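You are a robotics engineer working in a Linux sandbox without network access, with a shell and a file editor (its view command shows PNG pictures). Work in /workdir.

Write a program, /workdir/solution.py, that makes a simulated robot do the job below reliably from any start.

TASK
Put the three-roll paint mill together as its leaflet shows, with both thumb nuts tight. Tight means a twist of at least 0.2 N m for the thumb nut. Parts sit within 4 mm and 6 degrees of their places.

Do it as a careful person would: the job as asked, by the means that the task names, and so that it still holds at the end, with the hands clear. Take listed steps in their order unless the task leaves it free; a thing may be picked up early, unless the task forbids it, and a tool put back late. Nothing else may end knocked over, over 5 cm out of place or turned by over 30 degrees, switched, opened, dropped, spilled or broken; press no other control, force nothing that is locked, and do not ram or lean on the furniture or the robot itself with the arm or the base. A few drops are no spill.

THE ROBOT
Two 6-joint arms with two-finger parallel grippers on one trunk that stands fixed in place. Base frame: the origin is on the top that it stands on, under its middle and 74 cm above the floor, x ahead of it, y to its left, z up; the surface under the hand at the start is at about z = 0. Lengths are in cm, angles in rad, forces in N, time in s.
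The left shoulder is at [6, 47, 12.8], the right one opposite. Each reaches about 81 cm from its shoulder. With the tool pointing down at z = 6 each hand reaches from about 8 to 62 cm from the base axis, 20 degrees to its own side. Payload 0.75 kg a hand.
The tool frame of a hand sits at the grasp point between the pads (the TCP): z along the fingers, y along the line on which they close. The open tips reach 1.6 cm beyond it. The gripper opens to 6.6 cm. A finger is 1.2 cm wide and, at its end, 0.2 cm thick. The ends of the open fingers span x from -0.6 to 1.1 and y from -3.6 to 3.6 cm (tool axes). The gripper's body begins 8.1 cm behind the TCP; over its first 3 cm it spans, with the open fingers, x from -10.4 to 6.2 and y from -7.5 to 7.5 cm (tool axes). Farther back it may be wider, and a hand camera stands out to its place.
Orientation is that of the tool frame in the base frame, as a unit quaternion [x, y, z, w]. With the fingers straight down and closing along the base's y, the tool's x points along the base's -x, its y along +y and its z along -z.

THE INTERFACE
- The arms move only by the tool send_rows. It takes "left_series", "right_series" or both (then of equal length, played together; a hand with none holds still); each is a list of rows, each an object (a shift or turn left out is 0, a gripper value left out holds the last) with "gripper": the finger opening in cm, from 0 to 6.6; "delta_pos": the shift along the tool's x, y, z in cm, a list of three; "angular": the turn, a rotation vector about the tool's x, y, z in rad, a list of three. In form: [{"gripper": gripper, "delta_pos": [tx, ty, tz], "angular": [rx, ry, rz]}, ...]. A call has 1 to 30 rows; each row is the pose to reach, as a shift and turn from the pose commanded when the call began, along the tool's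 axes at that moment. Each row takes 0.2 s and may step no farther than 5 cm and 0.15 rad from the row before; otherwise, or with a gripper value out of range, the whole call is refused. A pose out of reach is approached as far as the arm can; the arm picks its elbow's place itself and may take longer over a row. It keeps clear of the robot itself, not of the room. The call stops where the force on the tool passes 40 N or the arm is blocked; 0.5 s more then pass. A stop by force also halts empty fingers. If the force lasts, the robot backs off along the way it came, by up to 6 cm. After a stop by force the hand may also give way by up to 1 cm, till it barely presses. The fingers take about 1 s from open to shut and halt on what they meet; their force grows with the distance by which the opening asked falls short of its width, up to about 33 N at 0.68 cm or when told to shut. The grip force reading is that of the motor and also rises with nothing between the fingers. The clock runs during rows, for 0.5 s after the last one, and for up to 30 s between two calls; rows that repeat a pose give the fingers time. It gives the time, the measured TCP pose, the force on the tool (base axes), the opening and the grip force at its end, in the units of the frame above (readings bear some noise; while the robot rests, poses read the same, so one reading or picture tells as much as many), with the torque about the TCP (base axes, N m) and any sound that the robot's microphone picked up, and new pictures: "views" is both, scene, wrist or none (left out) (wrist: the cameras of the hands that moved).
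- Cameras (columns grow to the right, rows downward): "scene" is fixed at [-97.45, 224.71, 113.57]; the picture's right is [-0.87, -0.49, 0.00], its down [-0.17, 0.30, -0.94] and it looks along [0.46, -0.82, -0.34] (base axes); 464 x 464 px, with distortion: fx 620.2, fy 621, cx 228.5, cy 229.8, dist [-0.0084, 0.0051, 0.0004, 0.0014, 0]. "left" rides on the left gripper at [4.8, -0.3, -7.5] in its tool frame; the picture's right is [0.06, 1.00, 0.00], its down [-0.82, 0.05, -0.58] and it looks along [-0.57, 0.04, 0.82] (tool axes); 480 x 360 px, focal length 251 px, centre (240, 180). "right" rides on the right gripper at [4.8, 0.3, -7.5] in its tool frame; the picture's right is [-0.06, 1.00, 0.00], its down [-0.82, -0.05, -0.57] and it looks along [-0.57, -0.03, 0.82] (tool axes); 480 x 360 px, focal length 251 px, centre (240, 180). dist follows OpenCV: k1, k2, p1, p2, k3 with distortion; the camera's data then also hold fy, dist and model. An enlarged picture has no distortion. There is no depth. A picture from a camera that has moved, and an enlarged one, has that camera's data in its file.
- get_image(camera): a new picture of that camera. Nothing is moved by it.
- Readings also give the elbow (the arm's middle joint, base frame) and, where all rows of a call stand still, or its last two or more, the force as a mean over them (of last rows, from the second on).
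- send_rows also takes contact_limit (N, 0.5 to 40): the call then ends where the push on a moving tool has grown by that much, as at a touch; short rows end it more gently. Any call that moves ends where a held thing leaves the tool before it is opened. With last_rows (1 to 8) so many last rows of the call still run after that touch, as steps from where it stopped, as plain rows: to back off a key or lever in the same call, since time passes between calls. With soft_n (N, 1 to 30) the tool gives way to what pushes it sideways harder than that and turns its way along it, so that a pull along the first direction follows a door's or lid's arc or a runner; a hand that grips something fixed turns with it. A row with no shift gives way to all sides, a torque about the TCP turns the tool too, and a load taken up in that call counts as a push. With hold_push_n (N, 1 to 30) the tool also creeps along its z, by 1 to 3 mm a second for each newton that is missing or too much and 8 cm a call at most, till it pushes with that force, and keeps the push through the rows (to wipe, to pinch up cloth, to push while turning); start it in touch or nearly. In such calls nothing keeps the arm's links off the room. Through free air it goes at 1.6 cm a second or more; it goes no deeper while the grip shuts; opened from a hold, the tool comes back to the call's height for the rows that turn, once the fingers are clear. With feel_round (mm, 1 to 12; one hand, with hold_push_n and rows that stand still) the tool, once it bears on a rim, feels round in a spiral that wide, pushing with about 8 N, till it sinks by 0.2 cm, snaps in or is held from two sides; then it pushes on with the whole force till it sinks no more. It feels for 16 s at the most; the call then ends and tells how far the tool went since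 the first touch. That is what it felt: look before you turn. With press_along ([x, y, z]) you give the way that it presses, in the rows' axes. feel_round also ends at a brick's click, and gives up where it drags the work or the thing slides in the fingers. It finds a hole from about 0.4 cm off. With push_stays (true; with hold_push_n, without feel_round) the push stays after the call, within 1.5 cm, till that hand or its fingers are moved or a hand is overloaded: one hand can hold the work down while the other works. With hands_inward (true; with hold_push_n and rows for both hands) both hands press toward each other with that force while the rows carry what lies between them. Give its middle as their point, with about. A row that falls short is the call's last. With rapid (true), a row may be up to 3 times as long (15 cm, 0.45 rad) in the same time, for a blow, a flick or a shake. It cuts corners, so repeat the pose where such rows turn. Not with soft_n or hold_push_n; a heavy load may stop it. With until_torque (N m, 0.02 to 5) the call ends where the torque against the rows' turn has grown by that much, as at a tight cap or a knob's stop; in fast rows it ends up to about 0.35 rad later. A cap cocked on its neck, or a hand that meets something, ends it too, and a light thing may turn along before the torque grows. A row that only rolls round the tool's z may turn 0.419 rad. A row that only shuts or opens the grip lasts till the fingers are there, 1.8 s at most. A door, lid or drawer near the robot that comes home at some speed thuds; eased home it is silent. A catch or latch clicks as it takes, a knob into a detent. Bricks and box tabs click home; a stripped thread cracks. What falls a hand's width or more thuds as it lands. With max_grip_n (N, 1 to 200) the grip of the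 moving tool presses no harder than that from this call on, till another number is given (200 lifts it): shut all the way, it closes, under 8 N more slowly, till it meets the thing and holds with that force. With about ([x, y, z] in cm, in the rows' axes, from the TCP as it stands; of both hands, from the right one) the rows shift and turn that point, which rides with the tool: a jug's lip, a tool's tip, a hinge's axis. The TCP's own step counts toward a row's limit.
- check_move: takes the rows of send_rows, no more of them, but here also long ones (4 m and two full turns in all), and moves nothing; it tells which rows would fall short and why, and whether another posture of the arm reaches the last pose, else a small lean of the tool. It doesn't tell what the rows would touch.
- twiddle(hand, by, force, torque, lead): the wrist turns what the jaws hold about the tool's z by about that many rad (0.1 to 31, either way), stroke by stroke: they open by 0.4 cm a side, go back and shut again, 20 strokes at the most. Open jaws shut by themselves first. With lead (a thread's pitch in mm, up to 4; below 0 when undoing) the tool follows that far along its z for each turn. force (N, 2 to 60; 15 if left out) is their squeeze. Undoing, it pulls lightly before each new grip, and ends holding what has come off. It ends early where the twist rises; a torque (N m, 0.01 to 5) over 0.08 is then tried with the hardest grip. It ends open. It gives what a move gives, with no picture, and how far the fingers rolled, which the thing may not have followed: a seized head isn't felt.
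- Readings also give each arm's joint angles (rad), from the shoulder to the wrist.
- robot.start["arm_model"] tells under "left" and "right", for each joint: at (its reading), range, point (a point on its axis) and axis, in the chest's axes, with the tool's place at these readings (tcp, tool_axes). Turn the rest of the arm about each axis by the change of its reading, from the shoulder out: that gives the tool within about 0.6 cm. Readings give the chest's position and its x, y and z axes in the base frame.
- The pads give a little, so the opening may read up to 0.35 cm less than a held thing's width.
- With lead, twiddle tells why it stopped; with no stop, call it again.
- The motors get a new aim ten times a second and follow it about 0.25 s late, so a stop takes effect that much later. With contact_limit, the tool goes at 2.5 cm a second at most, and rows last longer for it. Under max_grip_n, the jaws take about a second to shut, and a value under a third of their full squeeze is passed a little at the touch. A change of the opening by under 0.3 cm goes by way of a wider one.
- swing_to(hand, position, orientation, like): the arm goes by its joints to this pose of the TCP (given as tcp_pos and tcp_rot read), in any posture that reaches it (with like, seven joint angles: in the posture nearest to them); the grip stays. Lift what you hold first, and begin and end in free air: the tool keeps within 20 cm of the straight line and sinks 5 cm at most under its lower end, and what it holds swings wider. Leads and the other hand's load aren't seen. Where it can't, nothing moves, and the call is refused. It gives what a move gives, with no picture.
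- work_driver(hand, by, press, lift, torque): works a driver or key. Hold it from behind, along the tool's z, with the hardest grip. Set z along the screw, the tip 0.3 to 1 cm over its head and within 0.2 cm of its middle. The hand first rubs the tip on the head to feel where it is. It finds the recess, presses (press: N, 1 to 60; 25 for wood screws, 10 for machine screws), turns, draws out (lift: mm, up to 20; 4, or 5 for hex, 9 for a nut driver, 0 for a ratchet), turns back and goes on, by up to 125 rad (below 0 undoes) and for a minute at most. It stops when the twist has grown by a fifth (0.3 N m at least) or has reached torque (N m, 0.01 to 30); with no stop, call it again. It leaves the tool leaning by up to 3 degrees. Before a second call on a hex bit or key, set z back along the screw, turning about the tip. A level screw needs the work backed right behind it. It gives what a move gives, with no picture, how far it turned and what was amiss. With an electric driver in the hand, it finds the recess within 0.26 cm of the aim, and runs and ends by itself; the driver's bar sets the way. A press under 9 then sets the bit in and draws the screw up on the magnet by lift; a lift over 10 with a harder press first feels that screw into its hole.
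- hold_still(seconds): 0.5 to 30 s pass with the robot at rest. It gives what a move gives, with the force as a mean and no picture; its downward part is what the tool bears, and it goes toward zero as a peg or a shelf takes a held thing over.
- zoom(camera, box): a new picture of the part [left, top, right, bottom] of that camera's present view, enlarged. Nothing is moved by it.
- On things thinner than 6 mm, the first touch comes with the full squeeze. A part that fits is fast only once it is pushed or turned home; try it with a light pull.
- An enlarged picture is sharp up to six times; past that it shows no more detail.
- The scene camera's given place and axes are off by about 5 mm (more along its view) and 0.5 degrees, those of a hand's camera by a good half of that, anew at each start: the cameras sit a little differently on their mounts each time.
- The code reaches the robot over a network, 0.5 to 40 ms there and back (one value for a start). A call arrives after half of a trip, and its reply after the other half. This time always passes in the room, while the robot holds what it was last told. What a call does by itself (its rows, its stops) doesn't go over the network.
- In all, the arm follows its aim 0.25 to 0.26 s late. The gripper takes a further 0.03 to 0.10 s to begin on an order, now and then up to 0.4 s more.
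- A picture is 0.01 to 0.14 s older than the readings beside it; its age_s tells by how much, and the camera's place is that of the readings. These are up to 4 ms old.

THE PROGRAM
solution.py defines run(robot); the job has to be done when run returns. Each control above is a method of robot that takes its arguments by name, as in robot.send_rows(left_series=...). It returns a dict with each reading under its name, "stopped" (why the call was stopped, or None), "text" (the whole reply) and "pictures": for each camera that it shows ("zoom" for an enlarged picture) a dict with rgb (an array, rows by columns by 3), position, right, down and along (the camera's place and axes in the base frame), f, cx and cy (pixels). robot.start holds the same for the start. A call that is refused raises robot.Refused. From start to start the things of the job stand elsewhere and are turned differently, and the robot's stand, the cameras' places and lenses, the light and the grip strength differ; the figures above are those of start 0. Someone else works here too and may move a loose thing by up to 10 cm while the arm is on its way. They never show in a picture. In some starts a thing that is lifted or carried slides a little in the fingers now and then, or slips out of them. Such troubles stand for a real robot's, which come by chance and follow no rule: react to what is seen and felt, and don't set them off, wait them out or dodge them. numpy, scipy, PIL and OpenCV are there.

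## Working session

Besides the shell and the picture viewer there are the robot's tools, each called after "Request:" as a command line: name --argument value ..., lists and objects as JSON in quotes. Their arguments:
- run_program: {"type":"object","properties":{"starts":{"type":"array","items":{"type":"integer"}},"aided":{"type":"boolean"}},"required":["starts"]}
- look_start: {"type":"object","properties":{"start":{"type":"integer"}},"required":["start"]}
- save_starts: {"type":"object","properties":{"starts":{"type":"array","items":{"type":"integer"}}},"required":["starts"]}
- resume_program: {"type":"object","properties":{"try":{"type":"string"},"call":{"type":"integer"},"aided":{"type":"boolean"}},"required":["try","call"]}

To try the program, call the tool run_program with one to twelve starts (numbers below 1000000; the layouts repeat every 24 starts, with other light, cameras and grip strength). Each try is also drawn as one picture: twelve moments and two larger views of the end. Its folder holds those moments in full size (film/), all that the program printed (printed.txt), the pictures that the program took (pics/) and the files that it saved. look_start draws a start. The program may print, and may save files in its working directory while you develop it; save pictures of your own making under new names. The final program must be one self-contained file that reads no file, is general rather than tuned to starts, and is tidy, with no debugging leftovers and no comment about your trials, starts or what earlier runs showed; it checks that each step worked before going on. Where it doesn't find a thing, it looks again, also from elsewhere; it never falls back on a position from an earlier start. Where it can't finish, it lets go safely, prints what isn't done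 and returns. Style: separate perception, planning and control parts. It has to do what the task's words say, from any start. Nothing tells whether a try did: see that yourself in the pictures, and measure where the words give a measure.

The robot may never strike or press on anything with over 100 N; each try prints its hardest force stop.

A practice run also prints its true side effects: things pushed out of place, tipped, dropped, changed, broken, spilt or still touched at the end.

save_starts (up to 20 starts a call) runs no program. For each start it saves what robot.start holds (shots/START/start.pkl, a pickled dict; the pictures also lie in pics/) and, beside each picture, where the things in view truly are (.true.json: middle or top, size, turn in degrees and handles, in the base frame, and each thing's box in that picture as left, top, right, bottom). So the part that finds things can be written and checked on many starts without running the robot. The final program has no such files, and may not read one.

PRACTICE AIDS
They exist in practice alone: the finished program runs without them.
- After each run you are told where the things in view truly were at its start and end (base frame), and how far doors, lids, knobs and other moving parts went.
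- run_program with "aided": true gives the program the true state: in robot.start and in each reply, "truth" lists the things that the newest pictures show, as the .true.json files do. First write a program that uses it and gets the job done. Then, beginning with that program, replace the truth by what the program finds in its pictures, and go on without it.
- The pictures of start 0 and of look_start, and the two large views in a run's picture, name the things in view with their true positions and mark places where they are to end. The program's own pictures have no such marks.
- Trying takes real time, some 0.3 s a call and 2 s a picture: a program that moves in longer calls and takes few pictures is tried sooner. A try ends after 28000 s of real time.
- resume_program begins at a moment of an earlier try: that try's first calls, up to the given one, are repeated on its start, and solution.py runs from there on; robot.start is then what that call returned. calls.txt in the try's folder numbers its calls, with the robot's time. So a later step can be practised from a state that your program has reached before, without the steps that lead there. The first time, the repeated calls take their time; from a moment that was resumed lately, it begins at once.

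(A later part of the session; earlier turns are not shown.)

View /tmp/m5011.png

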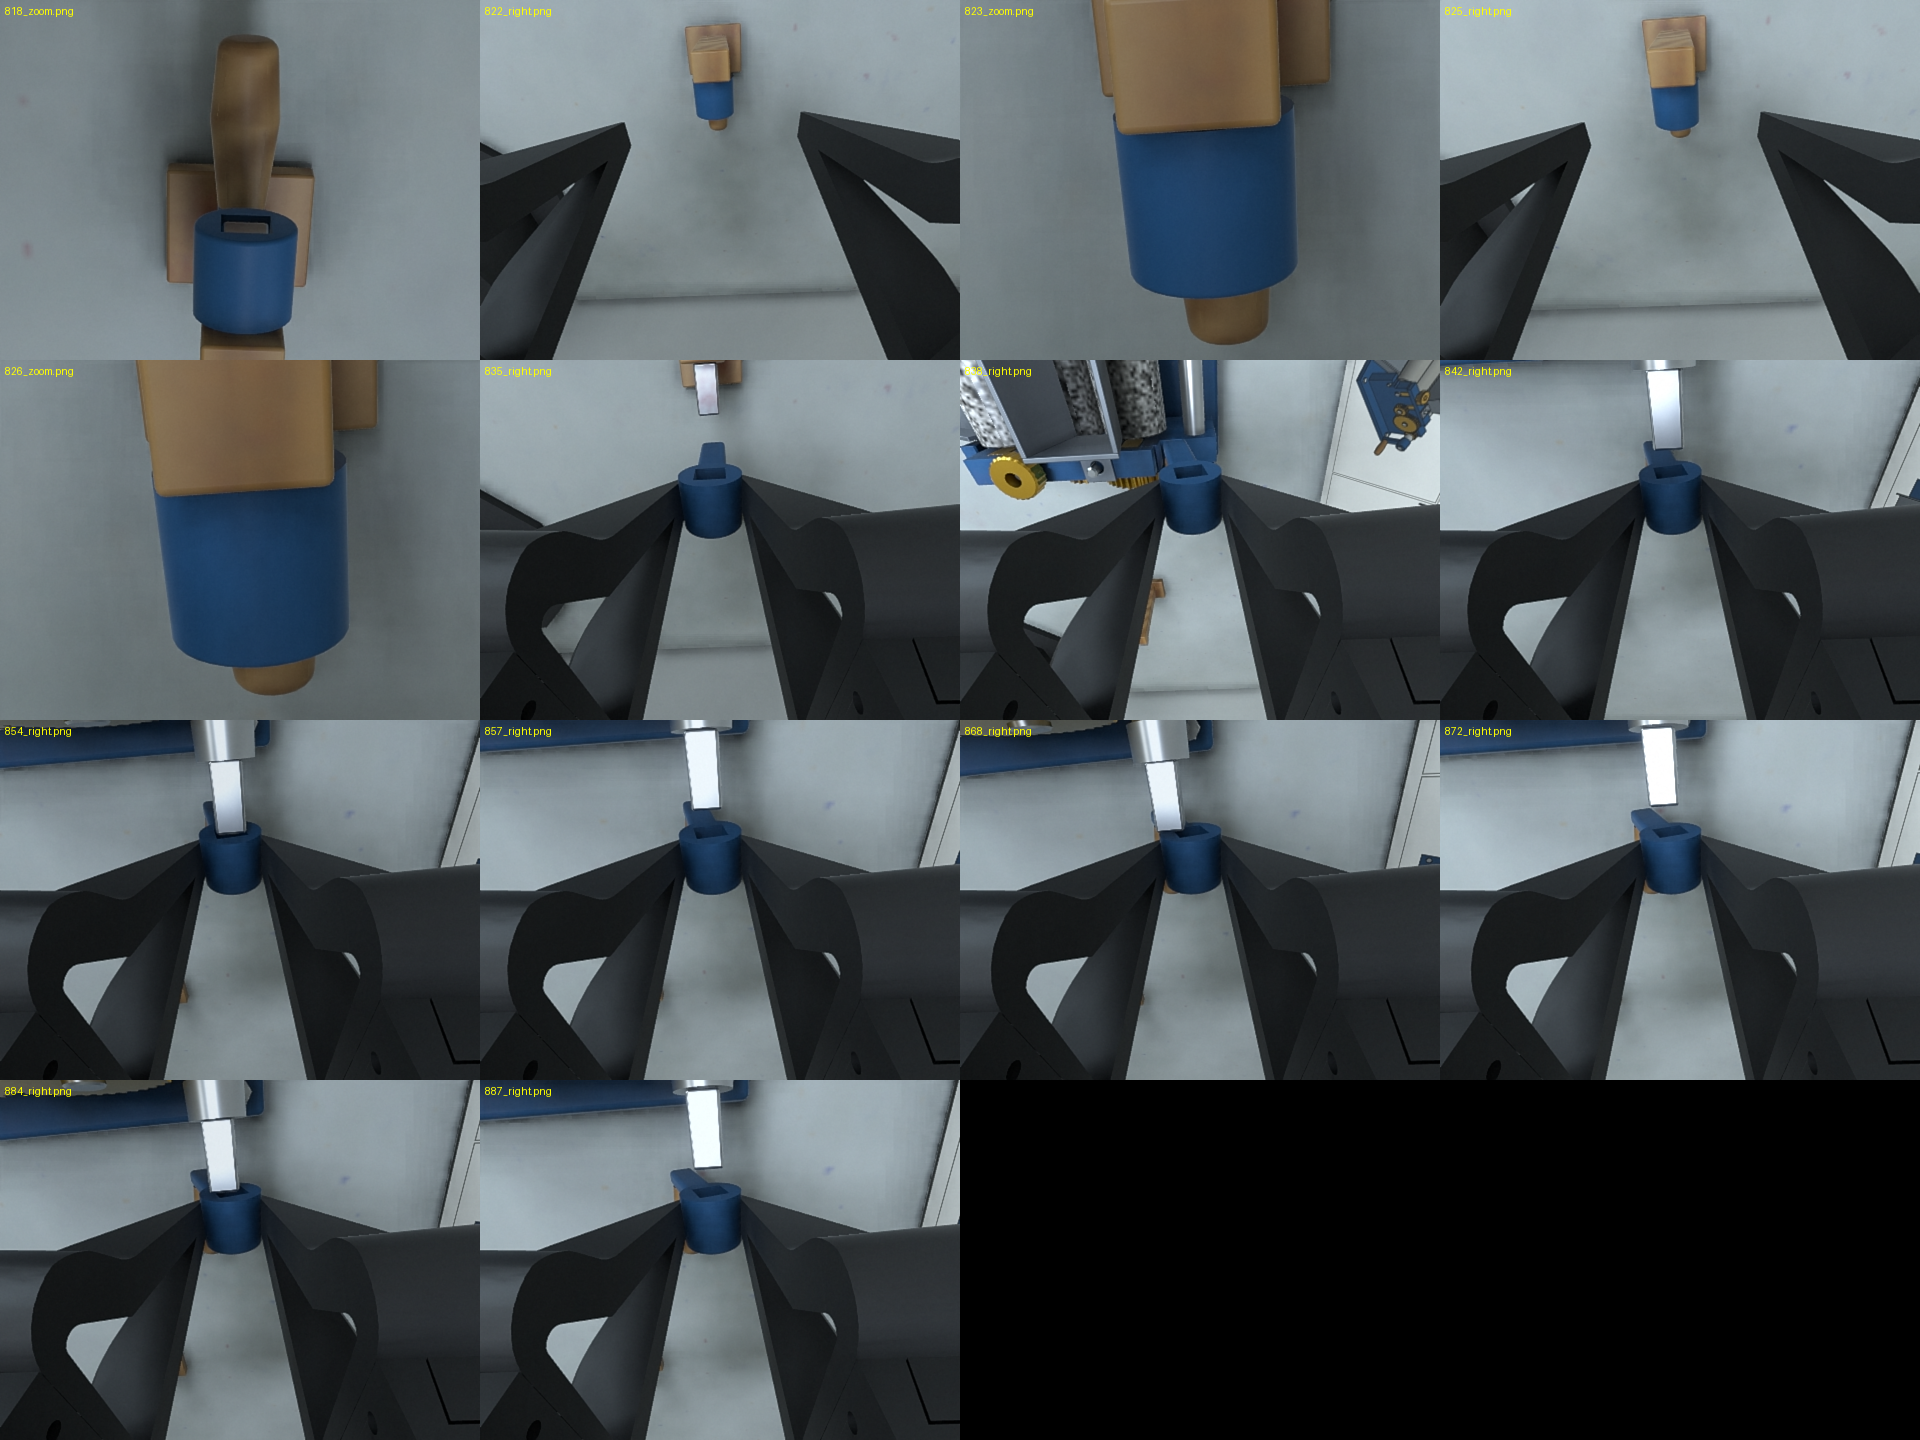

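```bash
cd /workdir; sed -n 1640,1700p solution.py; cat dev/ck.sh dev/rec.py dev/trace.py dev/d.py; cat src/g_arm.py
```

```text
        room, count = Room(world, take.arm, take.grip.width + RELEASE, without=[thing], berth=1.5), len(choices)
        places = free_places(world, thing, kind.rest_for(take.grip, rank), [take.arm, mounter])
        for order, place in enumerate(places[:1500]):
            tool = eased(kind, place, take.grip) @ take.grip.tool
            if len(choices) < count + 10 and slant(tool) < 0.9 and not world.tried(take.arm, tool) and all(
                    line_room(room, tool, shifted(tool, HOVER * way)) > 0 for way in (Z, -tool[:3, 2])):
                choices.append((take.cost + order / 200 + 0.1 * (len(choices) - count), take, place))
    try:
        for tried, (_, take, thing.place) in enumerate(sorted(choices, key=lambda choice: choice[0])[:25]):
            limit = 1.8 + 0.2 * tried
            if (any(onward.cost < limit for onward in handy_takes(world, arms, thing, onward_grips)) if rank
                    else plan_transfer(world, arms, thing, seat, limit)):
                return Transfer(take, place=eased(kind, thing.place, take.grip))
    finally:
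        thing.place = before
    return None


def handy_takes(world, arms, thing, grips, lifting=True):
    """The best few takes of a part with these grips."""
    choices = [(grip.cost + slant(thing.place @ grip.tool), arm, grip) for arm in arms for grip in grips
               if slant(thing.place @ grip.tool) < 1.0 and arm.linkage.solve(thing.place @ grip.tool, 0.06) is not None]
    takes = []
    for cost, arm, grip in sorted(choices, key=lambda choice: choice[0]):
        take = len(takes) < 8 and plan_take(world, arm, thing, grip, lifting)
        if take:
            take.cost += cost
            takes.append(take)
    takes.sort(key=lambda take: take.cost)
    return [take for take in takes if take.cost < takes[0].cost + 0.8]


def plan_relay(world, arms, thing, seat):
    """How to carry a part to a better place on the bench, turning it up if it has fallen over, or None."""
    for rank in range(thing.kind.rank(thing.place) + 1):
        takes = handy_takes(world, arms, thing, grips_for(thing.kind, rank))
        transfer = takes and plan_set_down(world, arms, thing, seat, takes, rank)
        if transfer:
            return transfer
    return None


def longest_slide(room, thing, take, way, yaw):
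    """Where a part lies when it is slid one way as far as there is room, 5 cm at most, and turned; or None."""
    middle = pose(thing.centre)
    turned = middle @ pose(rotation=rot(Z * yaw)) @ inv(middle) @ thing.place
    start = shifted(thing.place, SKIM * Z) @ take.grip.tool
    least = min(0.1, room.of_hand(start) - 0.1)
    for length in np.arange(5, 0.3, -0.15):
        place = shifted(turned, length * way)
        end = shifted(place, SKIM * Z) @ take.grip.tool
        if room.of_hand(end) > 0.1 and all(room.of_hand(between(start, end, k / 6)) > least for k in range(1, 6)):
            return place if line_room(room, start, end) > least - 0.1 else None
    return None


def plan_slide(world, arms, thing, limit):
    """How to slide a part a little way, to where it can be lifted at less than this cost, or None."""
    takes, before = handy_takes(world, arms, thing, thing.kind.grips, False), thing.place
    rooms = [Room(world, take.arm, take.opening, apply(inv(take.grip.tool), thing.kind.points), [thing])
             for take in takes]
#!/bin/bash
# dev/ck.sh RUN N [extra tails] : build a solution.py that goes on from a checkpoint
echo "CK='$1/ck$2'" > /workdir/dev/ckname.py; r=$1; n=$2; shift; shift
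cd /workdir; python3 dev/build.py rec trace ckname res "$@"; grep "CHECKPOINT ${n%c} " runs/$r/trace.txt
import pickle, time, traceback
np.set_printoptions(suppress=True, precision=2, linewidth=200)
LOG=[]; TRUTH={}; NOTES=[]
class Recorder:
    def __init__(s, robot):
        s._r=robot; s.start=robot.start; s.Refused=robot.Refused; s._keep('start',{},robot.start)
    def _keep(s,name,kw,r):
        d={k:v for k,v in r.items() if k!='pictures'}
        d['pictures']={c:{k:v for k,v in p.items() if k!='rgb'} for c,p in (r.get('pictures') or {}).items()}
        LOG.append((name,kw,d))
        for t in r.get('truth') or []:
            c=np.array(t['centre']); L=TRUTH.setdefault(t['name'],[])
            if t['name'] in('bearing comb','thumb nut'): L[:]=[o for o in L if np.linalg.norm(c-o['centre'])>1.5]+[t]
            else: L[:]=[t]
    def __getattr__(s,name):
        def call(**kw):
            r=getattr(s._r,name)(**kw); s._keep(name,kw,r); return r
        return call
def note(tag,**kw): NOTES.append((len(LOG)-1,tag,kw))
TRUE_NAMES={'two-gear roll':'two-gear roll','brass-gear roll':'brass-gear roll','black-gear roll':'black-gear roll','bearing comb':'bearing comb','thumb nut':'thumb nut','hopper':'steel hopper','apron chute':'steel apron chute','crank':'roll mill crank'}
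def true_pose(kind,t):
    return pose(t['centre'],rot(Z*np.radians(t['yaw']+(90 if kind is not CRANK else -90))))@pose(-kind.shape.centre)
def last_truth(kind,near=None):
    L=[t for t in LOG[-1][2].get('truth') or [] if t['name']==TRUE_NAMES[kind.name]]
    if near is not None: L.sort(key=lambda t:np.linalg.norm(np.array(t['centre'])-near))
    return L[0] if L else None
def fmt(p): return '%s %s'%(p[:3,3],np.degrees(rotvec(p[:3,:3])).round(1))
def recorded(f):
    def run(robot):
        t=time.process_time()
        try: f(Recorder(robot))
        except Exception: print(traceback.format_exc()[-330:]); open('error.txt','w').write(traceback.format_exc())
        finally: pickle.dump((LOG,NOTES),open('log.pkl','wb')); print('cpu %.0f'%(time.process_time()-t))
    return run
import sys
def _t(name,near=None):
    L=[t for t in LOG[-1][2].get('truth') or [] if t['name']==TRUE_NAMES[name]]
    if near is not None: L.sort(key=lambda t:np.linalg.norm(np.array(t['centre'])-near))
    return ('%s y%d t%d'%(L[0]['centre'],L[0]['yaw'],L[0]['tilt']) if L else '-')
def _call(): return len(LOG)-1+BASE[0]
BASE=[0]; OUT=open('trace.txt','w',buffering=1)
def say(*a): print('%d'%_call(),*a,file=OUT)
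_print=print
def print(*a,**k):
    if 'file' not in k:
        say('>>>',*a)
        if not str(a[0]).startswith('In place'): _print(_call(),*a,**k)
    else: _print(*a,**k)
def wrap_method(cls,name,after=None,before=None):
    f=getattr(cls,name)
    def g(self,*a,**k):
        b=before(self,*a,**k) if before else None
        r=f(self,*a,**k)
        if after: after(self,r,b,*a,**k)
        return r
    setattr(cls,name,g)
def yawof(k,p): return wrap(heading(p)-(np.pi/2 if k is not CRANK else -np.pi/2))/DEG
LAST=[None]
_seek=seek_shape
def seek_shape(shape,guess,cov,views,others=(),**kw):
    f=_seek(shape,guess,cov,views,others,**kw); LAST[0]=(shape,guess,f,others,f.place.copy()); return f
def lastfit(tag):
    shape,guess,f,others,pl=LAST[0]; d=to_step(inv(guess@pose(shape.centre))@pl@pose(shape.centre))
    names={k.shape:k.name for k in LEAFLET_ORDER}; names.update({FRAME:'frame',POST:'post',RACK:'rack'})
    note('fit',tag2=tag,shape=names.get(shape),guess=guess,place=pl,others=[(names[s],p) for s,p in others if s in names],**VIEW[0])
    return 's%.2f n%d d%s %s'%(f.score,f.count,d[:3],np.degrees(d[3:]).round(1))
VIEW=[None]
def _looked(arm,s,b,*a,**k):
    s.call=len(LOG)-len(s.views); VIEW[0]=dict(call=s.call,nviews=len(s.views),gains=arm.gains,opening=arm.opening,mount=arm.calibration.mount(arm.hand),camera=s.camera())
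wrap_method(Arm,'look',_looked)
def _sent(arm,r,b,*a,**k):
    if r: say('   STOP',arm.reply['stopped'][:60],arm.reply[arm.hand+'_wrist_force'])
    for key,v in arm.reply.items():
        if key not in START[0] and key not in ('truth','pictures') and 'allow a turn' not in key and 'mean' not in key and not key.startswith('stop'): say('   NOTE',key[:80],str(v)[:90])
wrap_method(Arm,'send',_sent)
wrap_method(Cell,'fit_frame',lambda c,r,b,arm,s,least=0.45,seen_at=None: least<0.4 and say('   frame',r,lastfit('frame')))
wrap_method(Cell,'survey',lambda c,r,b,*a,**k: say('SURVEY',len(c.world.fixtures),[(t.kind.name[:5],t.centre.round().tolist()) for t in c.world.loose()],c.calibration.state[:3]))
def _refind(c,r,b,th,sights,reach):
    if reach==16 or not r or gap(b,th.place)[0]>1.5: say('  refind' if reach==16 else '  neighbour',th.kind.name,r,MERIT[-1-th.handled*(1+(th.kind in FALLEN_PATTERNS)):],th.centre,'y%d'%yawof(th.kind,th.place),'up',th.place[2,:3].round(1),'moved %.1f'%gap(b,th.place)[0],'true',_t(th.kind.name,th.centre))
MERIT=[0]
wrap_method(Pattern,'search',lambda p,r,b,*a,**k: MERIT.append(round(float(r.merit),2) if r else 0))
wrap_method(Cell,'refind',_refind,lambda c,th,*a: th.place.copy())
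wrap_method(Handler,'measure',lambda c,p,b,arm,th,d,h=None: say('   measure',lastfit('measure'),'a%.2f'%AGREE[0],*(['NONE','true',_t(th.kind.name,th.centre)] if p is None else [apply(p,th.kind.shape.centre),'y%d'%yawof(th.kind,p),'true',_t(th.kind.name,apply(p,th.kind.shape.centre))])))
AGREE=[0]; wrap_method(Sight,'agreement',lambda s,r,b,*a: AGREE.__setitem__(0,r[0]))
def _held(c,r,b,arm,d,swung=False):
    k=arm.held.kind; p=arm.tool@arm.in_hand; e=apply(p,k.shape.centre); say('   held',lastfit('held'),'w',arm.opening,e,'y%d'%yawof(k,p),'true',_t(k.name,e))
wrap_method(Handler,'fit_held',_held)
wrap_method(Handler,'take',None,lambda c,th,t: say('TAKE',th.kind.name,t.arm.hand,'slant %d'%(slant(th.place@t.grip.tool)/DEG),'at',apply(t.grip.tool,(0.4,0,1.6)),'open',t.opening,'cost %.1f'%t.cost,'out',np.array(t.way_out).round(1).tolist()))
wrap_method(Handler,'push_home',None,lambda c,arm,seat,short: say(' SEAT short %.1f'%short,arm.joints))
wrap_method(Arm,'settle',lambda arm,r,b,t,tol,*a,**k: gap(arm.tool,t)[0]>1.5*tol and say('    unsettled %.2f'%tol,(arm.tool-t)[:3,3],arm.joints))
wrap_method(Handler,'set_down',None,lambda c,arm,p: say(' SET DOWN',p[:3,3],'up',p[2,:3].round(1),'slant %d'%(slant(p@inv(arm.in_hand))/DEG)))
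wrap_method(Handler,'misfit',lambda c,r,b,*a: say('   misfit left %.2f across %.2f angle %.1f'%(r[0],r[1],r[2]/DEG)))
AIM=[None]
wrap_method(Handler,'feel_in',lambda *a: AIM.__setitem__(0,None),lambda c,arm,aim,*a: AIM.__setitem__(0,aim))
wrap_method(Job,'recover',None,lambda c: AIM.__setitem__(0,None))
wrap_method(Arm,'trace',lambda arm,r,b,poses,**k: AIM[0] is not None and say('    rub' if len(poses)>5 else '    push',(poses[-1]@arm.in_hand-AIM[0])[:3,3],'->',(arm.tool@arm.in_hand-AIM[0])[:3,3],arm.reply[arm.hand+'_wrist_force']))
wrap_method(Fitter,'stroke',lambda c,r,b,arm,axis,hold,roll,**k: k and say('   stroke h%.1f'%(axis[2,3]-COMB_TOP),'q6 %.2f'%arm.joints[5],(arm.tool@inv(hold)-axis)[:3,3],'w',arm.opening,'T',arm.twist,arm.reply[arm.hand+'_wrist_force']))
wrap_method(Fitter,'tightness',lambda c,r,b,arm: say('  tightness %.2f'%r,[(x[2][arm.hand+'_wrist_torque'][2],x[2][arm.hand+'_grip_width']) for x in LOG[b:]]),lambda c,arm: len(LOG))
def _ck(c,kind,seat=None):
    n=sum(t.seat is not None for t in c.world.things); w=c.world
    if any(a.held for a in c.arms) or (n,kind) in DONE: return
    DONE.add((n,kind))
    pickle.dump(dict(v2=1,start=START[0],state=c.calibration.state,cov=c.calibration.covariance,post=w.fixtures.get(POST),leaf=w.fixtures.get(LEAFLET),rack=w.fixtures.get(RACK),clutter=w.clutter.__dict__,
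        things=[(t.kind.name,t.place,t.seat) for t in w.things],arms=[(a.slack,a.reply,a.gains) for a in c.arms],call=_call()),open(f'ck{n}{"" if kind else "c"}.pkl','wb'))
    say('CHECKPOINT',n,'call',_call())
Job.ATTEMPTS=9
DONE=set(); START=[None]
wrap_method(Job,'mount',None,_ck); wrap_method(Job,'clear_frame',None,lambda c:_ck(c,None))
def restore(robot,path):
    d=pickle.load(open('/workdir/runs/'+path+'.pkl','rb')); robot.start=START[0]=d['start']; c=Job(robot); BASE[0]=d['call']; w=c.world
    c.calibration.state,c.calibration.covariance=d['state'],d['cov']; w.frame_found=True; w.fixtures={s:p for s,p in ((POST,d['post']),(LEAFLET,d['leaf']),(RACK,d.get('rack'))) if p is not None}; w.clutter=Clutter.__new__(Clutter); w.clutter.__dict__=d['clutter']; w.clutter.field=w.clutter.field if d.get('v2') else w.clutter.distances(w.clutter.field<0)
    for n,p,s in d['things']:
        t=Thing([k for k in LEAFLET_ORDER if k.name==n][0],p); t.seat=s; w.things.append(t)
    for a,(sl,rep,g) in zip(c.arms,d['arms']): a.slack=sl; a.read(rep); a.gains=g
    return c
_run=run
@recorded
def run(robot):
    START[0]=robot.start; _run(robot)
wrap_method(Fitter,'pull',lambda c,r,b,arm,h: say('   pull %.2f tool %.2f'%(r,arm.tool[2,3]-b)),lambda c,arm,h: arm.tool[2,3])
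def _pin(c,seat,tag):
    th=[t for t in c.world.things if t.kind is COMB and t.seat is not None and t.seat[1,3]*seat[1,3]>0][0]
    if MEASURE_PINS:
        c.sits(th); p=inv(c.calibration.frame())@th.place; s=np.sign(seat[1,3])
        say('  PIN',tag,'out %.2f'%(s*apply(p,(PIN_X,0,3))[1]-COMB_Y),'yaw %.1f'%(s*heading(p)/DEG),'true',_t('bearing comb',th.centre))
MEASURE_PINS=True
wrap_method(Fitter,'square_comb',lambda c,r,b,seat:_pin(c,seat,'after'),lambda c,seat:_pin(c,seat,'before'))
wrap_method(Handler,'reach_in',lambda c,r,b,arm,tool,kind,*a: a and say('   reached',(inv(tool)@arm.tool)[:3,3],arm.joints,arm.reply[arm.hand+'_wrist_force']))
wrap_method(Arm,'check_width',lambda arm,r,b,w,name: arm.held is None and w==COMB_WIDTH and say('   pinch w',arm.opening,arm.reply[arm.hand+'_gripper_force'],arm.reply[arm.hand+'_wrist_force'],arm.reply[arm.hand+'_tcp_pos'],LOG[-2][2].get(arm.hand+'_tcp_pos')))
exec(open('/workdir/dev/off.py').read())
def dump(run,calls):
    R=Run(run)
    for i in calls:
        n,kw,r=R.log[i]
        h=[h for h in('left','right') if h+'_series' in kw]
        if not h: print(i,n); continue
        h=h[0]; print(i,h,len(kw[h+'_series']),'last',np.round(kw[h+'_series'][-1].get('delta_pos',[0]),2),np.round(kw[h+'_series'][-1].get('angular',[0]),2),'pos',r[h+'_tcp_pos'],'q',r[h+'_joint angles'],'elb',r[h+'_elbow'],'F',r[h+'_wrist_force'],'T',r[h+'_wrist_torque'],(r['stopped'] or '')[:150])
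dump(sys.argv[1],range(int(sys.argv[2]),int(sys.argv[3])+1))
# ======================================================================================
# Control: one arm
# ======================================================================================


class Arm:
    """Moves one arm along paths of true joint angles.

    Friction makes each joint trail its command by up to its play, on the side it last moved to;
    that slack is tracked and added to the commands."""

    ROW_SHIFT, ROW_TURN = 4.5, 0.14
    HELD_BACK = 25.0  # more force than friction explains

    def __init__(self, robot, hand, calibration):
        self.robot, self.hand, self.calibration, self.linkage = robot, hand, calibration, calibration.linkages[hand]
        self.other, self.slack, self.gains = None, np.zeros(6), white_balance([robot.start["pictures"][hand]])
        self.held, self.in_hand, self.width = None, None, 0.0
        self.parking = self.linkage.solve(pose(self.linkage.shoulder + (28, 0, 19), DOWN))
        self.read(robot.start)

    def read(self, reply):
        self.reading = self.linkage.signs * np.delete(reply[self.hand + "_joint angles"], 2)
        self.opening, self.reply = reply[self.hand + "_grip_width"], reply
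        self.twist = reply[self.hand + "_wrist_torque"][2]
        self.force = np.linalg.norm(reply[self.hand + "_wrist_force"])

    @property
    def joints(self):
        return self.reading + self.calibration.offsets(self.hand)

    @property
    def tool(self):
        return self.linkage.tool(self.joints)

    def holds(self, width):
        """Whether the shut fingers read as they do on something this wide."""
        return max(0.1, width - 0.55) < self.opening < width + 0.35

    def check_width(self, width, name):
        if not self.holds(width):
            raise Trouble("the fingers read %.1f cm, which is not the %s" % (self.opening, name))

    def load_points(self):
        return apply(self.in_hand, self.held.kind.points) if self.held else None

    def load_scene(self):
        return [(self.held.kind.shape, self.tool @ self.in_hand)] if self.held else []

    @property
    def play(self):
        """The shoulder's play grows with its load, as the arm reaches out."""
        return np.array([4.5, np.interp(self.joints[1], (-0.3, 0.7), (7.5, 13)), 6, 2.5, 2, 4.5]) * 1e-3

    def send(self, rows, **options):
        """Play some rows.  Returns whether the torque asked for ended them; any other stop is a trouble."""
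        self.read(self.robot.send_rows(**{self.hand + "_series": rows}, **options))
        stopped = self.reply["stopped"]
        if stopped:
            self.slack = np.zeros(6)
            if "until_torque" not in options or "torque" not in stopped:
                raise Trouble(stopped.split(";")[0])
        return bool(stopped)

    def follow(self, path, opening=None, pressing=False, **options):
        """Play a path of joint vectors.  Where the tool may press on something, the lag that it
        leaves is kept in mind, so that the next move takes it back."""
        play, last, aims = self.play, self.joints, []
        slack = self.slack.clip(-play, play)
        for joints in path:
            moving = np.abs(joints - last) > 8e-4
            slack, last = np.where(moving, np.sign(joints - last) * play, slack), np.where(moving, joints, last)
            aims.append(joints - self.calibration.offsets(self.hand) + slack)
        command, steps = self.reading + self.slack, []
        for a, b in itertools.pairwise([command] + aims):
            shift, turn = gap(self.linkage.tool(a), self.linkage.tool(b))
            steps += list(np.linspace(a, b, 2 + int(max(shift / self.ROW_SHIFT, turn / self.ROW_TURN) * 1.05))[1:])
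        steps += steps[-1:]
        while steps:
            origin = inv(self.linkage.tool(command))
            rows = [to_step(origin @ self.linkage.tool(joints)) for joints in steps[:20]]
            if self.send([{"delta_pos": row[:3].tolist(), "angular": row[3:].tolist(),
                           **({} if opening is None else {"gripper": opening})} for row in rows], **options):
                return True
            command, steps = steps[:20][-1], steps[20:]
        self.slack = command - self.reading if pressing else slack
        return False

    def trace(self, poses, **options):
        """Go through some poses, one in each row."""
        path = [self.linkage.solve(tool) for tool in poses]
        if any(joints is None for joints in path):
            raise Trouble("a move leads out of the %s arm's reach" % self.hand)
        return self.follow(path, **options)

    def line(self, target, stride=1.5, **options):
        """Go straight to a pose."""
        start = self.tool
        shift, turn = gap(start, target)
        shares = np.linspace(0, 1, 2 + int(max(shift, 20 * turn) / stride))[1:]
        return self.trace([between(start, target, share) for share in shares], **options)

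    def settle(self, target, tolerance, tries=5, **options):
        """Go straight to a pose in free air, and correct what is left unless something holds the tool back.
        After so many tries, twice the tolerance will do."""
        for allowed in [tolerance] * (tries - 1) + [2 * tolerance] * 4:
            self.line(target, **options)
            shift, turn = gap(self.tool, target)
            if shift < allowed and turn < 0.1 * allowed or self.force > self.HELD_BACK:
                break

    def travel(self, waypoints, stride):
        path = np.vstack([joint_line(a, b, stride) for a, b in itertools.pairwise([self.joints] + waypoints)])
        eased = [(2 * self.joints + path[0]) / 3] + list(path[:-1])
        self.follow(eased + [(eased[-1] + 2 * path[-1]) / 3, path[-1]])

    def grip(self, opening):
        try:
            self.send([{"gripper": opening}] * 3)
        except Trouble:  # a part that has just slipped out stops one call
            self.send([{"gripper": opening}] * 3)

    @contextlib.contextmanager
    def squeezing(self, width, name, opening):
        """Shut the fingers on something that stays where it is, and open them again whatever comes."""
        try:
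            self.grip(0)
            self.check_width(width, name)
            yield
        finally:
            self.grip(opening)

    def look(self, points=None, sight=None, masked=True):
        """A picture, and an enlarged one of the part of it where some points should be."""
        fingers = (finger_shape(round(self.opening, 1)), inv(self.calibration.mount(self.hand))) if masked else None
        if sight is None:
            view = View(self.robot.get_image(camera=self.hand)["pictures"][self.hand], self.gains, fingers)
            sight = Sight(self.hand, self.reading, self.calibration, view)
        if points is not None:
            whole = sight.views[0]
            size = np.array(whole.clear.shape[::-1])
            pixels = whole.project(apply(inv(sight.camera()), points)).clip(0, size)
            extent = size * np.clip((np.ptp(pixels, axis=0) + 16) / size, 0.2, 0.6).max()
            corner = ((pixels.min(0) + pixels.max(0) - extent) / 2).clip(0, size - extent).astype(int)
            steps = int(extent[0] / 4) * np.array([4, 3])
            picture = self.robot.zoom(camera=self.hand, box=[*corner.tolist(), *(corner + steps).tolist()])
            sight.views.append(View(picture["pictures"]["zoom"], self.gains, fingers))
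        return sight

    def balance(self, sights):
        """Set the camera's white balance from some sights, and return them with it applied."""
        views = [sight.views[0] for sight in sights]
        if len(views) > 2:
            self.gains = white_balance([view.picture for view in views])
        return [Sight(self.hand, sight.reading, self.calibration, View(view.picture, self.gains, view.fingers))
                for sight, view in zip(sights, views)]
```

```bash
cd /workdir; cat src/d_vision.py; grep -n "EASE\b" solution.py | head; sed -n '/^class Kind/,/^def roll_grips/p' solution.py; sed -n '/^def spread/,/^def /p;/^def carry/,/^def /p;/^def turned_about_centre/,/^def /p' solution.py; cat runs/070_start5011/pics/838_right.json
```

```text
# ======================================================================================
# Perception: fitting shapes to pictures
# ======================================================================================

# What each material looks like: its blueness (B - R) / (B + R), and its log brightness
# against the table's (nan where it varies too much to tell).
BLUENESS = np.array([0, 0.55, -0.65, 0.05, 0, 0, -0.42, 0, 0, np.nan])
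BRIGHTNESS = np.array([0, -0.9, np.nan, -0.5, np.nan, -1.7, -0.6, np.nan, np.nan, np.nan])
SHADING = 0.45
GLARING_BRASS = (250, 205, 70)  # stands in where a highlight has bleached brass to a pale yellow


class View:
    """One picture of a hand camera, white-balanced, with its lens.  `fingers` is their shape and
    pose in the camera: what they cover is left out."""

    def __init__(self, picture, gains=(1, 1, 1), fingers=None):
        self.picture, self.fingers = picture, fingers
        self.f, self.centre = picture["f"], np.array([picture["cx"] - 0.5, picture["cy"] - 0.5])
        self.raw = picture["rgb"].astype(np.float32) * np.array(gains, np.float32)
        glare = (picture["rgb"][..., :2].min(2) > 248) & (picture["rgb"][..., 2] < 248)
        self.raw[glare & (self.raw[..., 2] < 0.95 * self.raw[..., 1])] = GLARING_BRASS
        self.rgb = cv2.GaussianBlur(self.raw, (0, 0), 0.7)
        self.up = np.array([picture[axis][2] for axis in ("right", "down", "along")])
        self.clear = np.ones(self.rgb.shape[:2], np.uint8)
        for solid in fingers[0].solids if fingers else ():
            outline = cv2.convexHull(self.project(apply(fingers[1], solid.corners)).round().astype(np.int32))
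            cv2.fillConvexPoly(self.clear, outline, 0)
        self.clear = cv2.erode(self.clear, np.ones((3, 3)), iterations=2 + int(self.f / 250), borderValue=0)

    def project(self, points):
        return self.centre + self.f * points[..., :2] / np.maximum(points[..., 2:], 1e-3)

    def rays(self, pixels):
        return np.concatenate([(pixels - self.centre) / self.f, np.ones(pixels.shape[:-1] + (1,))], -1)

    def grid(self, stride):
        rows, columns = self.clear.shape
        return np.stack(np.meshgrid(np.arange(0, columns, stride), np.arange(0, rows, stride)), -1)

    def holds(self, pixels):
        index = np.clip(pixels + 0.5, 0, np.array(self.clear.shape[::-1]) - 1).astype(int)
        return self.clear[index[..., 1], index[..., 0]] > 0


def read_at(image, pixels):
    """Bilinear values of an image at a 2-D array of pixels."""
    return cv2.remap(image, pixels.astype(np.float32), None, cv2.INTER_LINEAR, borderMode=cv2.BORDER_REPLICATE)


def looks(rgb):
    """Blueness and log brightness, along the last axis."""
    red, blue = rgb[..., 0], rgb[..., 2]
    return np.stack([(blue - red) / (blue + red + 20), np.log((red + rgb[..., 1] + blue) / 3 + 8)], -1)


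def cast_scene(scene, rays):
    """First hits of camera rays in a scene, which is a list of (shape, pose in the camera)."""
    depth, material, normal = np.full(len(rays), np.inf), np.full(len(rays), TABLE), np.zeros((len(rays), 3))
    directions = unit(rays)
    for shape, place in scene:
        centre = apply(place, shape.centre)
        along = directions @ centre
        index = np.flatnonzero(centre @ centre - np.maximum(along, 0) ** 2 < shape.radius ** 2)
        if len(index):
            d, m, n = shape.cast(inv(place)[:3, 3], rays[index] @ place[:3, :3])
            nearer = d < depth[index]
            index = index[nearer]
            depth[index], material[index], normal[index] = d[nearer], m[nearer], n[nearer] @ place[:3, :3].T
    return depth, material, normal


class Edges:
    """The edges of a shape that a view should show, and the materials on their two sides."""

    def __init__(self, shape, place, view, others=(), spacing=4.0):
        rows = shape.edges(inv(place)[:3, 3])
        seen = apply(place, rows[:, :3])
        pixels = view.project(seen)
        along = view.project(seen + EDGE_STEP * rows[:, 3:6] @ place[:3, :3].T) - pixels
        length = np.linalg.norm(along, axis=1)
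        usable = (seen[:, 2] > 2) & view.holds(pixels)
        turn = np.floor(np.cumsum(np.where(usable, np.minimum(length / spacing, 1), 0)))
        index = np.flatnonzero(usable & (np.diff(turn, prepend=0) > 0))
        along = unit(along[index])
        pixels, normals, depth = pixels[index], np.column_stack([-along[:, 1], along[:, 0]]), seen[index, 2]

        rays = view.rays(pixels + np.array([-0.6, 0.6, -2.2, 2.2])[:, None, None] * normals).reshape(-1, 3)
        d, m, n = (a.reshape(4, len(index), *a.shape[1:]) for a in cast_scene([(shape, place), *others], rays))
        broad = (m[:2] == m[2:]).all(0)
        d, m, n = np.minimum(d[:2], 1e3), m[:2], n[:2]
        slack = 0.1 + 2.0 * np.sqrt(depth / view.f)
        own = np.abs(d - depth) < slack
        in_sight = own.any(0) & (d.min(0) > depth - slack)
        crease = (n[0] * n[1]).sum(1) < 0.8
        step = np.abs(d[0] - d[1]) > slack + 0.1
        keep = in_sight & broad & ((m[0] != m[1]) | crease | step) & (m != GRANITE).any(0)
        self.view, self.index = view, index[keep]
        self.points, self.normals, self.trust = rows[self.index, :3], normals[keep], rows[self.index, 6]
        self.pixels, m, n = pixels[keep], m[:, keep], n[:, keep]

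        # The changes of tint, light and roughness that are due from one side to the other.
        shade = BRIGHTNESS[m] + SHADING * (n @ view.up - 1) * (m != TABLE)
        self.tint_due, self.light_due = (np.nan_to_num(a[1] - a[0])[:, None] for a in (BLUENESS[m], shade))
        self.rough_due = ((m[1] == GRANITE) * 1.0 - (m[0] == GRANITE))[:, None]
        self.own_tint, self.open_side = BLUENESS[m][:, :, None], np.isin(m, (TABLE, HOLE))[:, :, None]
        self.taps = np.arange(-3, 4) if self.rough_due.any() else np.array([-3, 0, 3])
        self.tap_step = np.where(self.rough_due[:, 0] != 0, np.maximum(0.15 * view.f / depth[keep], 1.2), 0.5)

    def __len__(self):
        return len(self.points)

    def sample(self, pixels):
        """Mean colour and its scatter along each edge's direction (axis 0), at some pixels for each."""
        along = self.tap_step[:, None, None] * self.normals[:, None, ::-1] * [1, -1]
        colours = np.stack([read_at(self.view.rgb, pixels + k * along) for k in self.taps])
        return np.dstack([colours.mean(0), 3 * colours[..., 1].std(0) * np.abs(self.rough_due)])

    def likeness(self, before, after):
        """How well the samples on the two sides of a line suit each edge, from 0 to 1."""
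        tint, light = np.moveaxis(looks(np.stack([before, after])), -1, 0)
        rough = np.stack([side[..., 3] / (3 * side[..., 1] + 25) + 0.02 for side in (before, after)])
        astray = np.where(self.open_side, 0, np.maximum(np.abs(tint - self.own_tint) - 0.12, 0))
        tint, light = tint[1] - tint[0], light[1] - light[0]
        tinted = np.abs(self.tint_due) > 0.3
        by_tint = np.where(tinted, 2.2 * tint / np.where(tinted, self.tint_due, 1) - 0.2,
                           self.open_side.any(0) * (np.abs(tint) - 0.1) / 0.15)
        by_light = np.clip((np.abs(light) - 0.02) / 0.16, 0, 1) * np.where(
            light * np.sign(self.light_due) > 0, 1, np.clip(1.3 - 2 * np.abs(self.light_due), 0, 1))
        by_rough = 1.3 - 2 * (rough[0] / rough[1]) ** self.rough_due
        smooth_outside = np.clip(1.7 - 12 * np.where(self.rough_due > 0, rough[0], rough[1]), 0, 1)
        other_cue = np.where(tinted, 0, np.maximum(by_light * smooth_outside, by_rough))
        return np.clip(np.maximum(by_tint, other_cue), 0, 1) * np.exp(-(astray ** 2).sum(0) / 0.3 ** 2)

    def search(self, reach, count=4):
        """The best few places along each edge's normal where the picture has such an edge."""
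        steps = np.arange(-reach - 2, reach + 3)
        line = self.pixels[:, None] + steps[:, None] * self.normals[:, None]
        samples = self.sample(line)
        slope = np.linalg.norm(samples[:, 2:] - samples[:, :-2], axis=2)
        left, middle, right = slope[:, :-2], slope[:, 1:-1], slope[:, 2:]
        peak = (middle > left) & (middle >= right) & self.view.holds(line[:, 2:-2])
        quality = peak * self.likeness(samples[:, :-4], samples[:, 4:])
        quality *= 0.5 + 0.5 * middle / ((middle * (quality > 0.2)).max(1, keepdims=True) + 1e-6).clip(middle)
        offset = steps[2:-2] + 0.5 * (left - right) / np.minimum(left - 2 * middle + right, -1e-6)
        best = np.argsort(-quality, axis=1)[:, :count]
        self.quality = np.take_along_axis(quality, best, 1)
        self.offsets = np.where(self.quality > 0, np.take_along_axis(offset, best, 1), 0)

    def slide(self, reach, stride=2):
        """The best shift of all edges together, within reach pixels."""
        steps = np.arange(-reach, reach + 1, stride)
        shifts = np.stack(np.meshgrid(steps, steps), -1).reshape(-1, 2)
        middle, half = self.pixels[:, None] + shifts, stride * self.normals[:, None]
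        likeness = self.likeness(self.sample(middle - half), self.sample(middle + half))
        return shifts[(self.trust @ (likeness * self.view.holds(middle))).argmax()]

    def jacobian(self, place):
        """How far each edge moves along its normal for a small step of the shape."""
        seen = apply(place, self.points)
        pull = np.column_stack([self.normals, -(self.normals * seen[:, :2]).sum(1) / seen[:, 2]])
        pull = (pull * self.view.f / seen[:, 2:]) @ place[:3, :3]
        return np.hstack([pull, np.cross(self.points, pull)])


class Fit:
    """A shape's pose in the camera, its covariance, and the share of its edges that were found."""

    def __init__(self, place, covariance, score=0.0, count=0):
        self.place, self.covariance, self.score, self.count = place, covariance, score, count


EDGE_NOISE = 2.0


def fit_shape(shape, guess, covariance, views, others=(), start=None, reaches=(10, 5, 3)):
    """Pull a shape's edges onto those of the views.  guess and covariance are the prior."""
    place, prior = (guess if start is None else start), np.linalg.inv(covariance)
    result = Fit(place, covariance)
    for reach in reaches:
        edges = [e for e in (Edges(shape, place, view, others) for view in views) if len(e)]
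        if sum(map(len, edges)) < 8:
            return Fit(place, covariance)
        for e in edges:
            e.search(reach)
        jacobian = np.vstack([e.jacobian(place) for e in edges])
        offsets, quality = np.vstack([e.offsets for e in edges]), np.vstack([e.quality for e in edges])
        trust = np.concatenate([e.trust for e in edges])
        pull, step = prior @ to_step(inv(place) @ guess), np.zeros(6)
        for width in np.geomspace(0.6 * reach, max(0.6, 0.15 * reach), 8):
            vote = quality * np.exp(-0.5 * ((offsets - (jacobian @ step)[:, None]) / width) ** 2)
            total = vote.sum(1)
            weight = trust * total / (total + 0.15) / EDGE_NOISE ** 2
            aim = (vote * offsets).sum(1) / (total + 1e-9)
            information = prior + jacobian.T @ (weight[:, None] * jacobian)
            step = np.linalg.solve(information, pull + jacobian.T @ (weight * aim))
        found = (np.minimum(2 * quality, 1) * np.exp(-0.5 * ((offsets - (jacobian @ step)[:, None]) / 1.2) ** 4)).max(1)
        place = place @ to_pose(step)
        result = Fit(place, np.linalg.inv(information), found @ trust / trust.sum(), trust.sum())
    return result


def seek_shape(shape, guess, covariance, views, others=()):
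    """fit_shape for a guess that may be far off: it also tries sliding the edges over the first view."""
    view, centre = views[0], apply(guess, shape.centre)
    doubt = carry(covariance, pose(-shape.centre))
    reach = 2.5 * view.f / np.linalg.norm(centre) * np.sqrt(np.linalg.eigvalsh(doubt[:3, :3]).max())
    near = fit_shape(shape, guess, covariance, views, others, reaches=(7, 4, 3))
    edges = Edges(shape, guess, view, others if reach < 12 else (), spacing=6.0)
    if reach < 5 or len(edges) < 8:
        return near
    shift = edges.slide(2 * int(np.clip(reach / 2, 2, 18)))
    before, after = unit(view.rays(view.project(centre) + np.array([(0, 0), shift])))
    slid = pose(rotation=rot(np.cross(before, after))) @ guess
    far = fit_shape(shape, guess, covariance, views, others, slid, (8, 5, 3))
    return far if far.score > near.score + 0.02 else near


def white_balance(pictures):
    """Gains that make the bench grey, from one camera's pictures: it fills most of the pale parts
    of them that lie near the robot."""
    pale = [np.ones((1, 3))]
    for picture in pictures:
        view = View(picture)
        colours = cv2.blur(view.raw, (5, 5))[::4, ::4].reshape(-1, 3)
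        ground = meet_level(camera_pose(picture), view.rays(view.grid(4)), 0).reshape(-1, 3)
        pale.append(colours[(colours.min(1) > 90) & (colours.max(1) < 245) & (colours.min(1) > 0.7 * colours.max(1))
                            & (np.abs(ground[:, 0] - 24) < 22) & (np.abs(ground[:, 1]) < 60)])
    pale = np.vstack(pale)
    return np.median(pale.mean(1, keepdims=True) / pale, axis=0)


def camera_pose(picture):
    u, _, vt = np.linalg.svd(np.column_stack([picture["right"], picture["down"], picture["along"]]))
    return pose(picture["position"], u @ vt)


def meet_level(camera, rays, height):
    """Where a camera's rays meet a level plane."""
    rays = rays @ camera[:3, :3].T
    return camera[:3, 3] + rays * (height - camera[2, 3]) / np.minimum(rays[..., 2:], -1e-3)
1488:HOVER, RETREAT, RELEASE, SKIM, EASE = 6.0, 3.5, 0.5, 0.5, 14 * DEG
1565:    room = Room(world, arm, grip.width + RELEASE, without=[thing])
1623:    tip = rot(unit(np.cross(tool[:3, 2], -Z)) * np.clip(slant(tool) - 0.65, 0, EASE))
1640:        room, count = Room(world, take.arm, take.grip.width + RELEASE, without=[thing], berth=1.5), len(choices)
2208:        arm.grip(min(FULL_OPENING, arm.width + RELEASE))
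2549:        rank = np.argmin(np.maximum(slants, 0.9 + EASE))
class Kind:
    """A kind of part.

    seats     its places in the mill, in the order of the leaflet
    turns     the turns that leave it as it is
    grips     the ways to hold it
    way_in    from where it is pushed to its seat, in the mill's axes
    fall      how far above its seat it may be let go
    detour    the shifts from its seat by which it comes there, if not from straight above
    rests     lists of the turns in which it can lie on the bench, by rank: it can be mounted from
              those of the first list, and be turned from each rank to the one before
    """

    def __init__(self, name, shape, seats, turns, grips, way_in, fall=0.0, detour=(), rests=([pose()],)):
        self.name, self.shape, self.seats, self.turns, self.grips = name, shape, seats, turns, list(grips)
        self.way_in, self.fall, self.detour, self.rests = np.array(way_in, float), fall, detour, rests
        self.points = shape.wire(0.8)
        self.matters = 1 - np.abs(unit(rotvec(turns[1][:3, :3]))) if len(turns) > 2 else np.ones(3)

    def rank(self, place):
        """The rank of the rest that a pose is nearest to."""
        return np.argmax([max((rest @ turn)[2, :3] @ place[2, :3] for rest in rests for turn in self.turns)
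                          for rests in self.rests])

    def upright(self, place):
        """A pose, turned as far as the part stays the same, till its z points up or else toward the robot."""
        for _ in range(6):
            place = max((place @ turn for turn in self.turns), key=lambda turned: turned[:3, 2] @ (Z - 0.1 * X))
        return place

    def rest_for(self, grip, rank):
        """The rest of a rank in which the tool is most upright with this grip."""
        return min((rest @ turn for rest in self.rests[rank] for turn in self.turns),
                   key=lambda rest: slant(rest @ grip.tool))


def slant(tool):
    """How far the tool's axis is from pointing straight down."""
    return np.arccos(np.clip(-tool[2, 2], -1, 1))


def turns_about(axis, degrees):
    return [pose(rotation=rot(axis * angle * DEG)) for angle in degrees]


SIDES, LEANS = (-1, 1), np.array([0, -15, 15, -30, 30]) * DEG


def roll_grips(left_gear, right_gear, balance):
def spread(shift, turn_deg):
    """Covariance of a small step, from one or three deviations each of shift and turn."""
    return np.diag(np.concatenate([np.ones(3) * shift, np.ones(3) * np.asarray(turn_deg) * DEG]) ** 2)


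def carry(covariance, p):
def carry(covariance, p):
    """A covariance given in the axes of p, in the outer axes."""
    a = adjoint(p)
    return a @ covariance @ a.T


def wrap(angle, period=2 * np.pi):
def turned_about_centre(doubt, shape, place):
    """A covariance given about a shape's middle and along the bench's axes, in the shape's own axes."""
    return carry(doubt, pose(shape.centre, place[:3, :3].T))


def around(point, reach):
{"position": [40.94, -3.16, 25.23], "right": [0.9947, -0.0508, 0.0892], "down": [-0.0944, -0.7947, 0.5995], "along": [0.0405, -0.6048, -0.7954], "f": 250.7, "cx": 240.0, "cy": 180.0, "age_s": 0.049}
```

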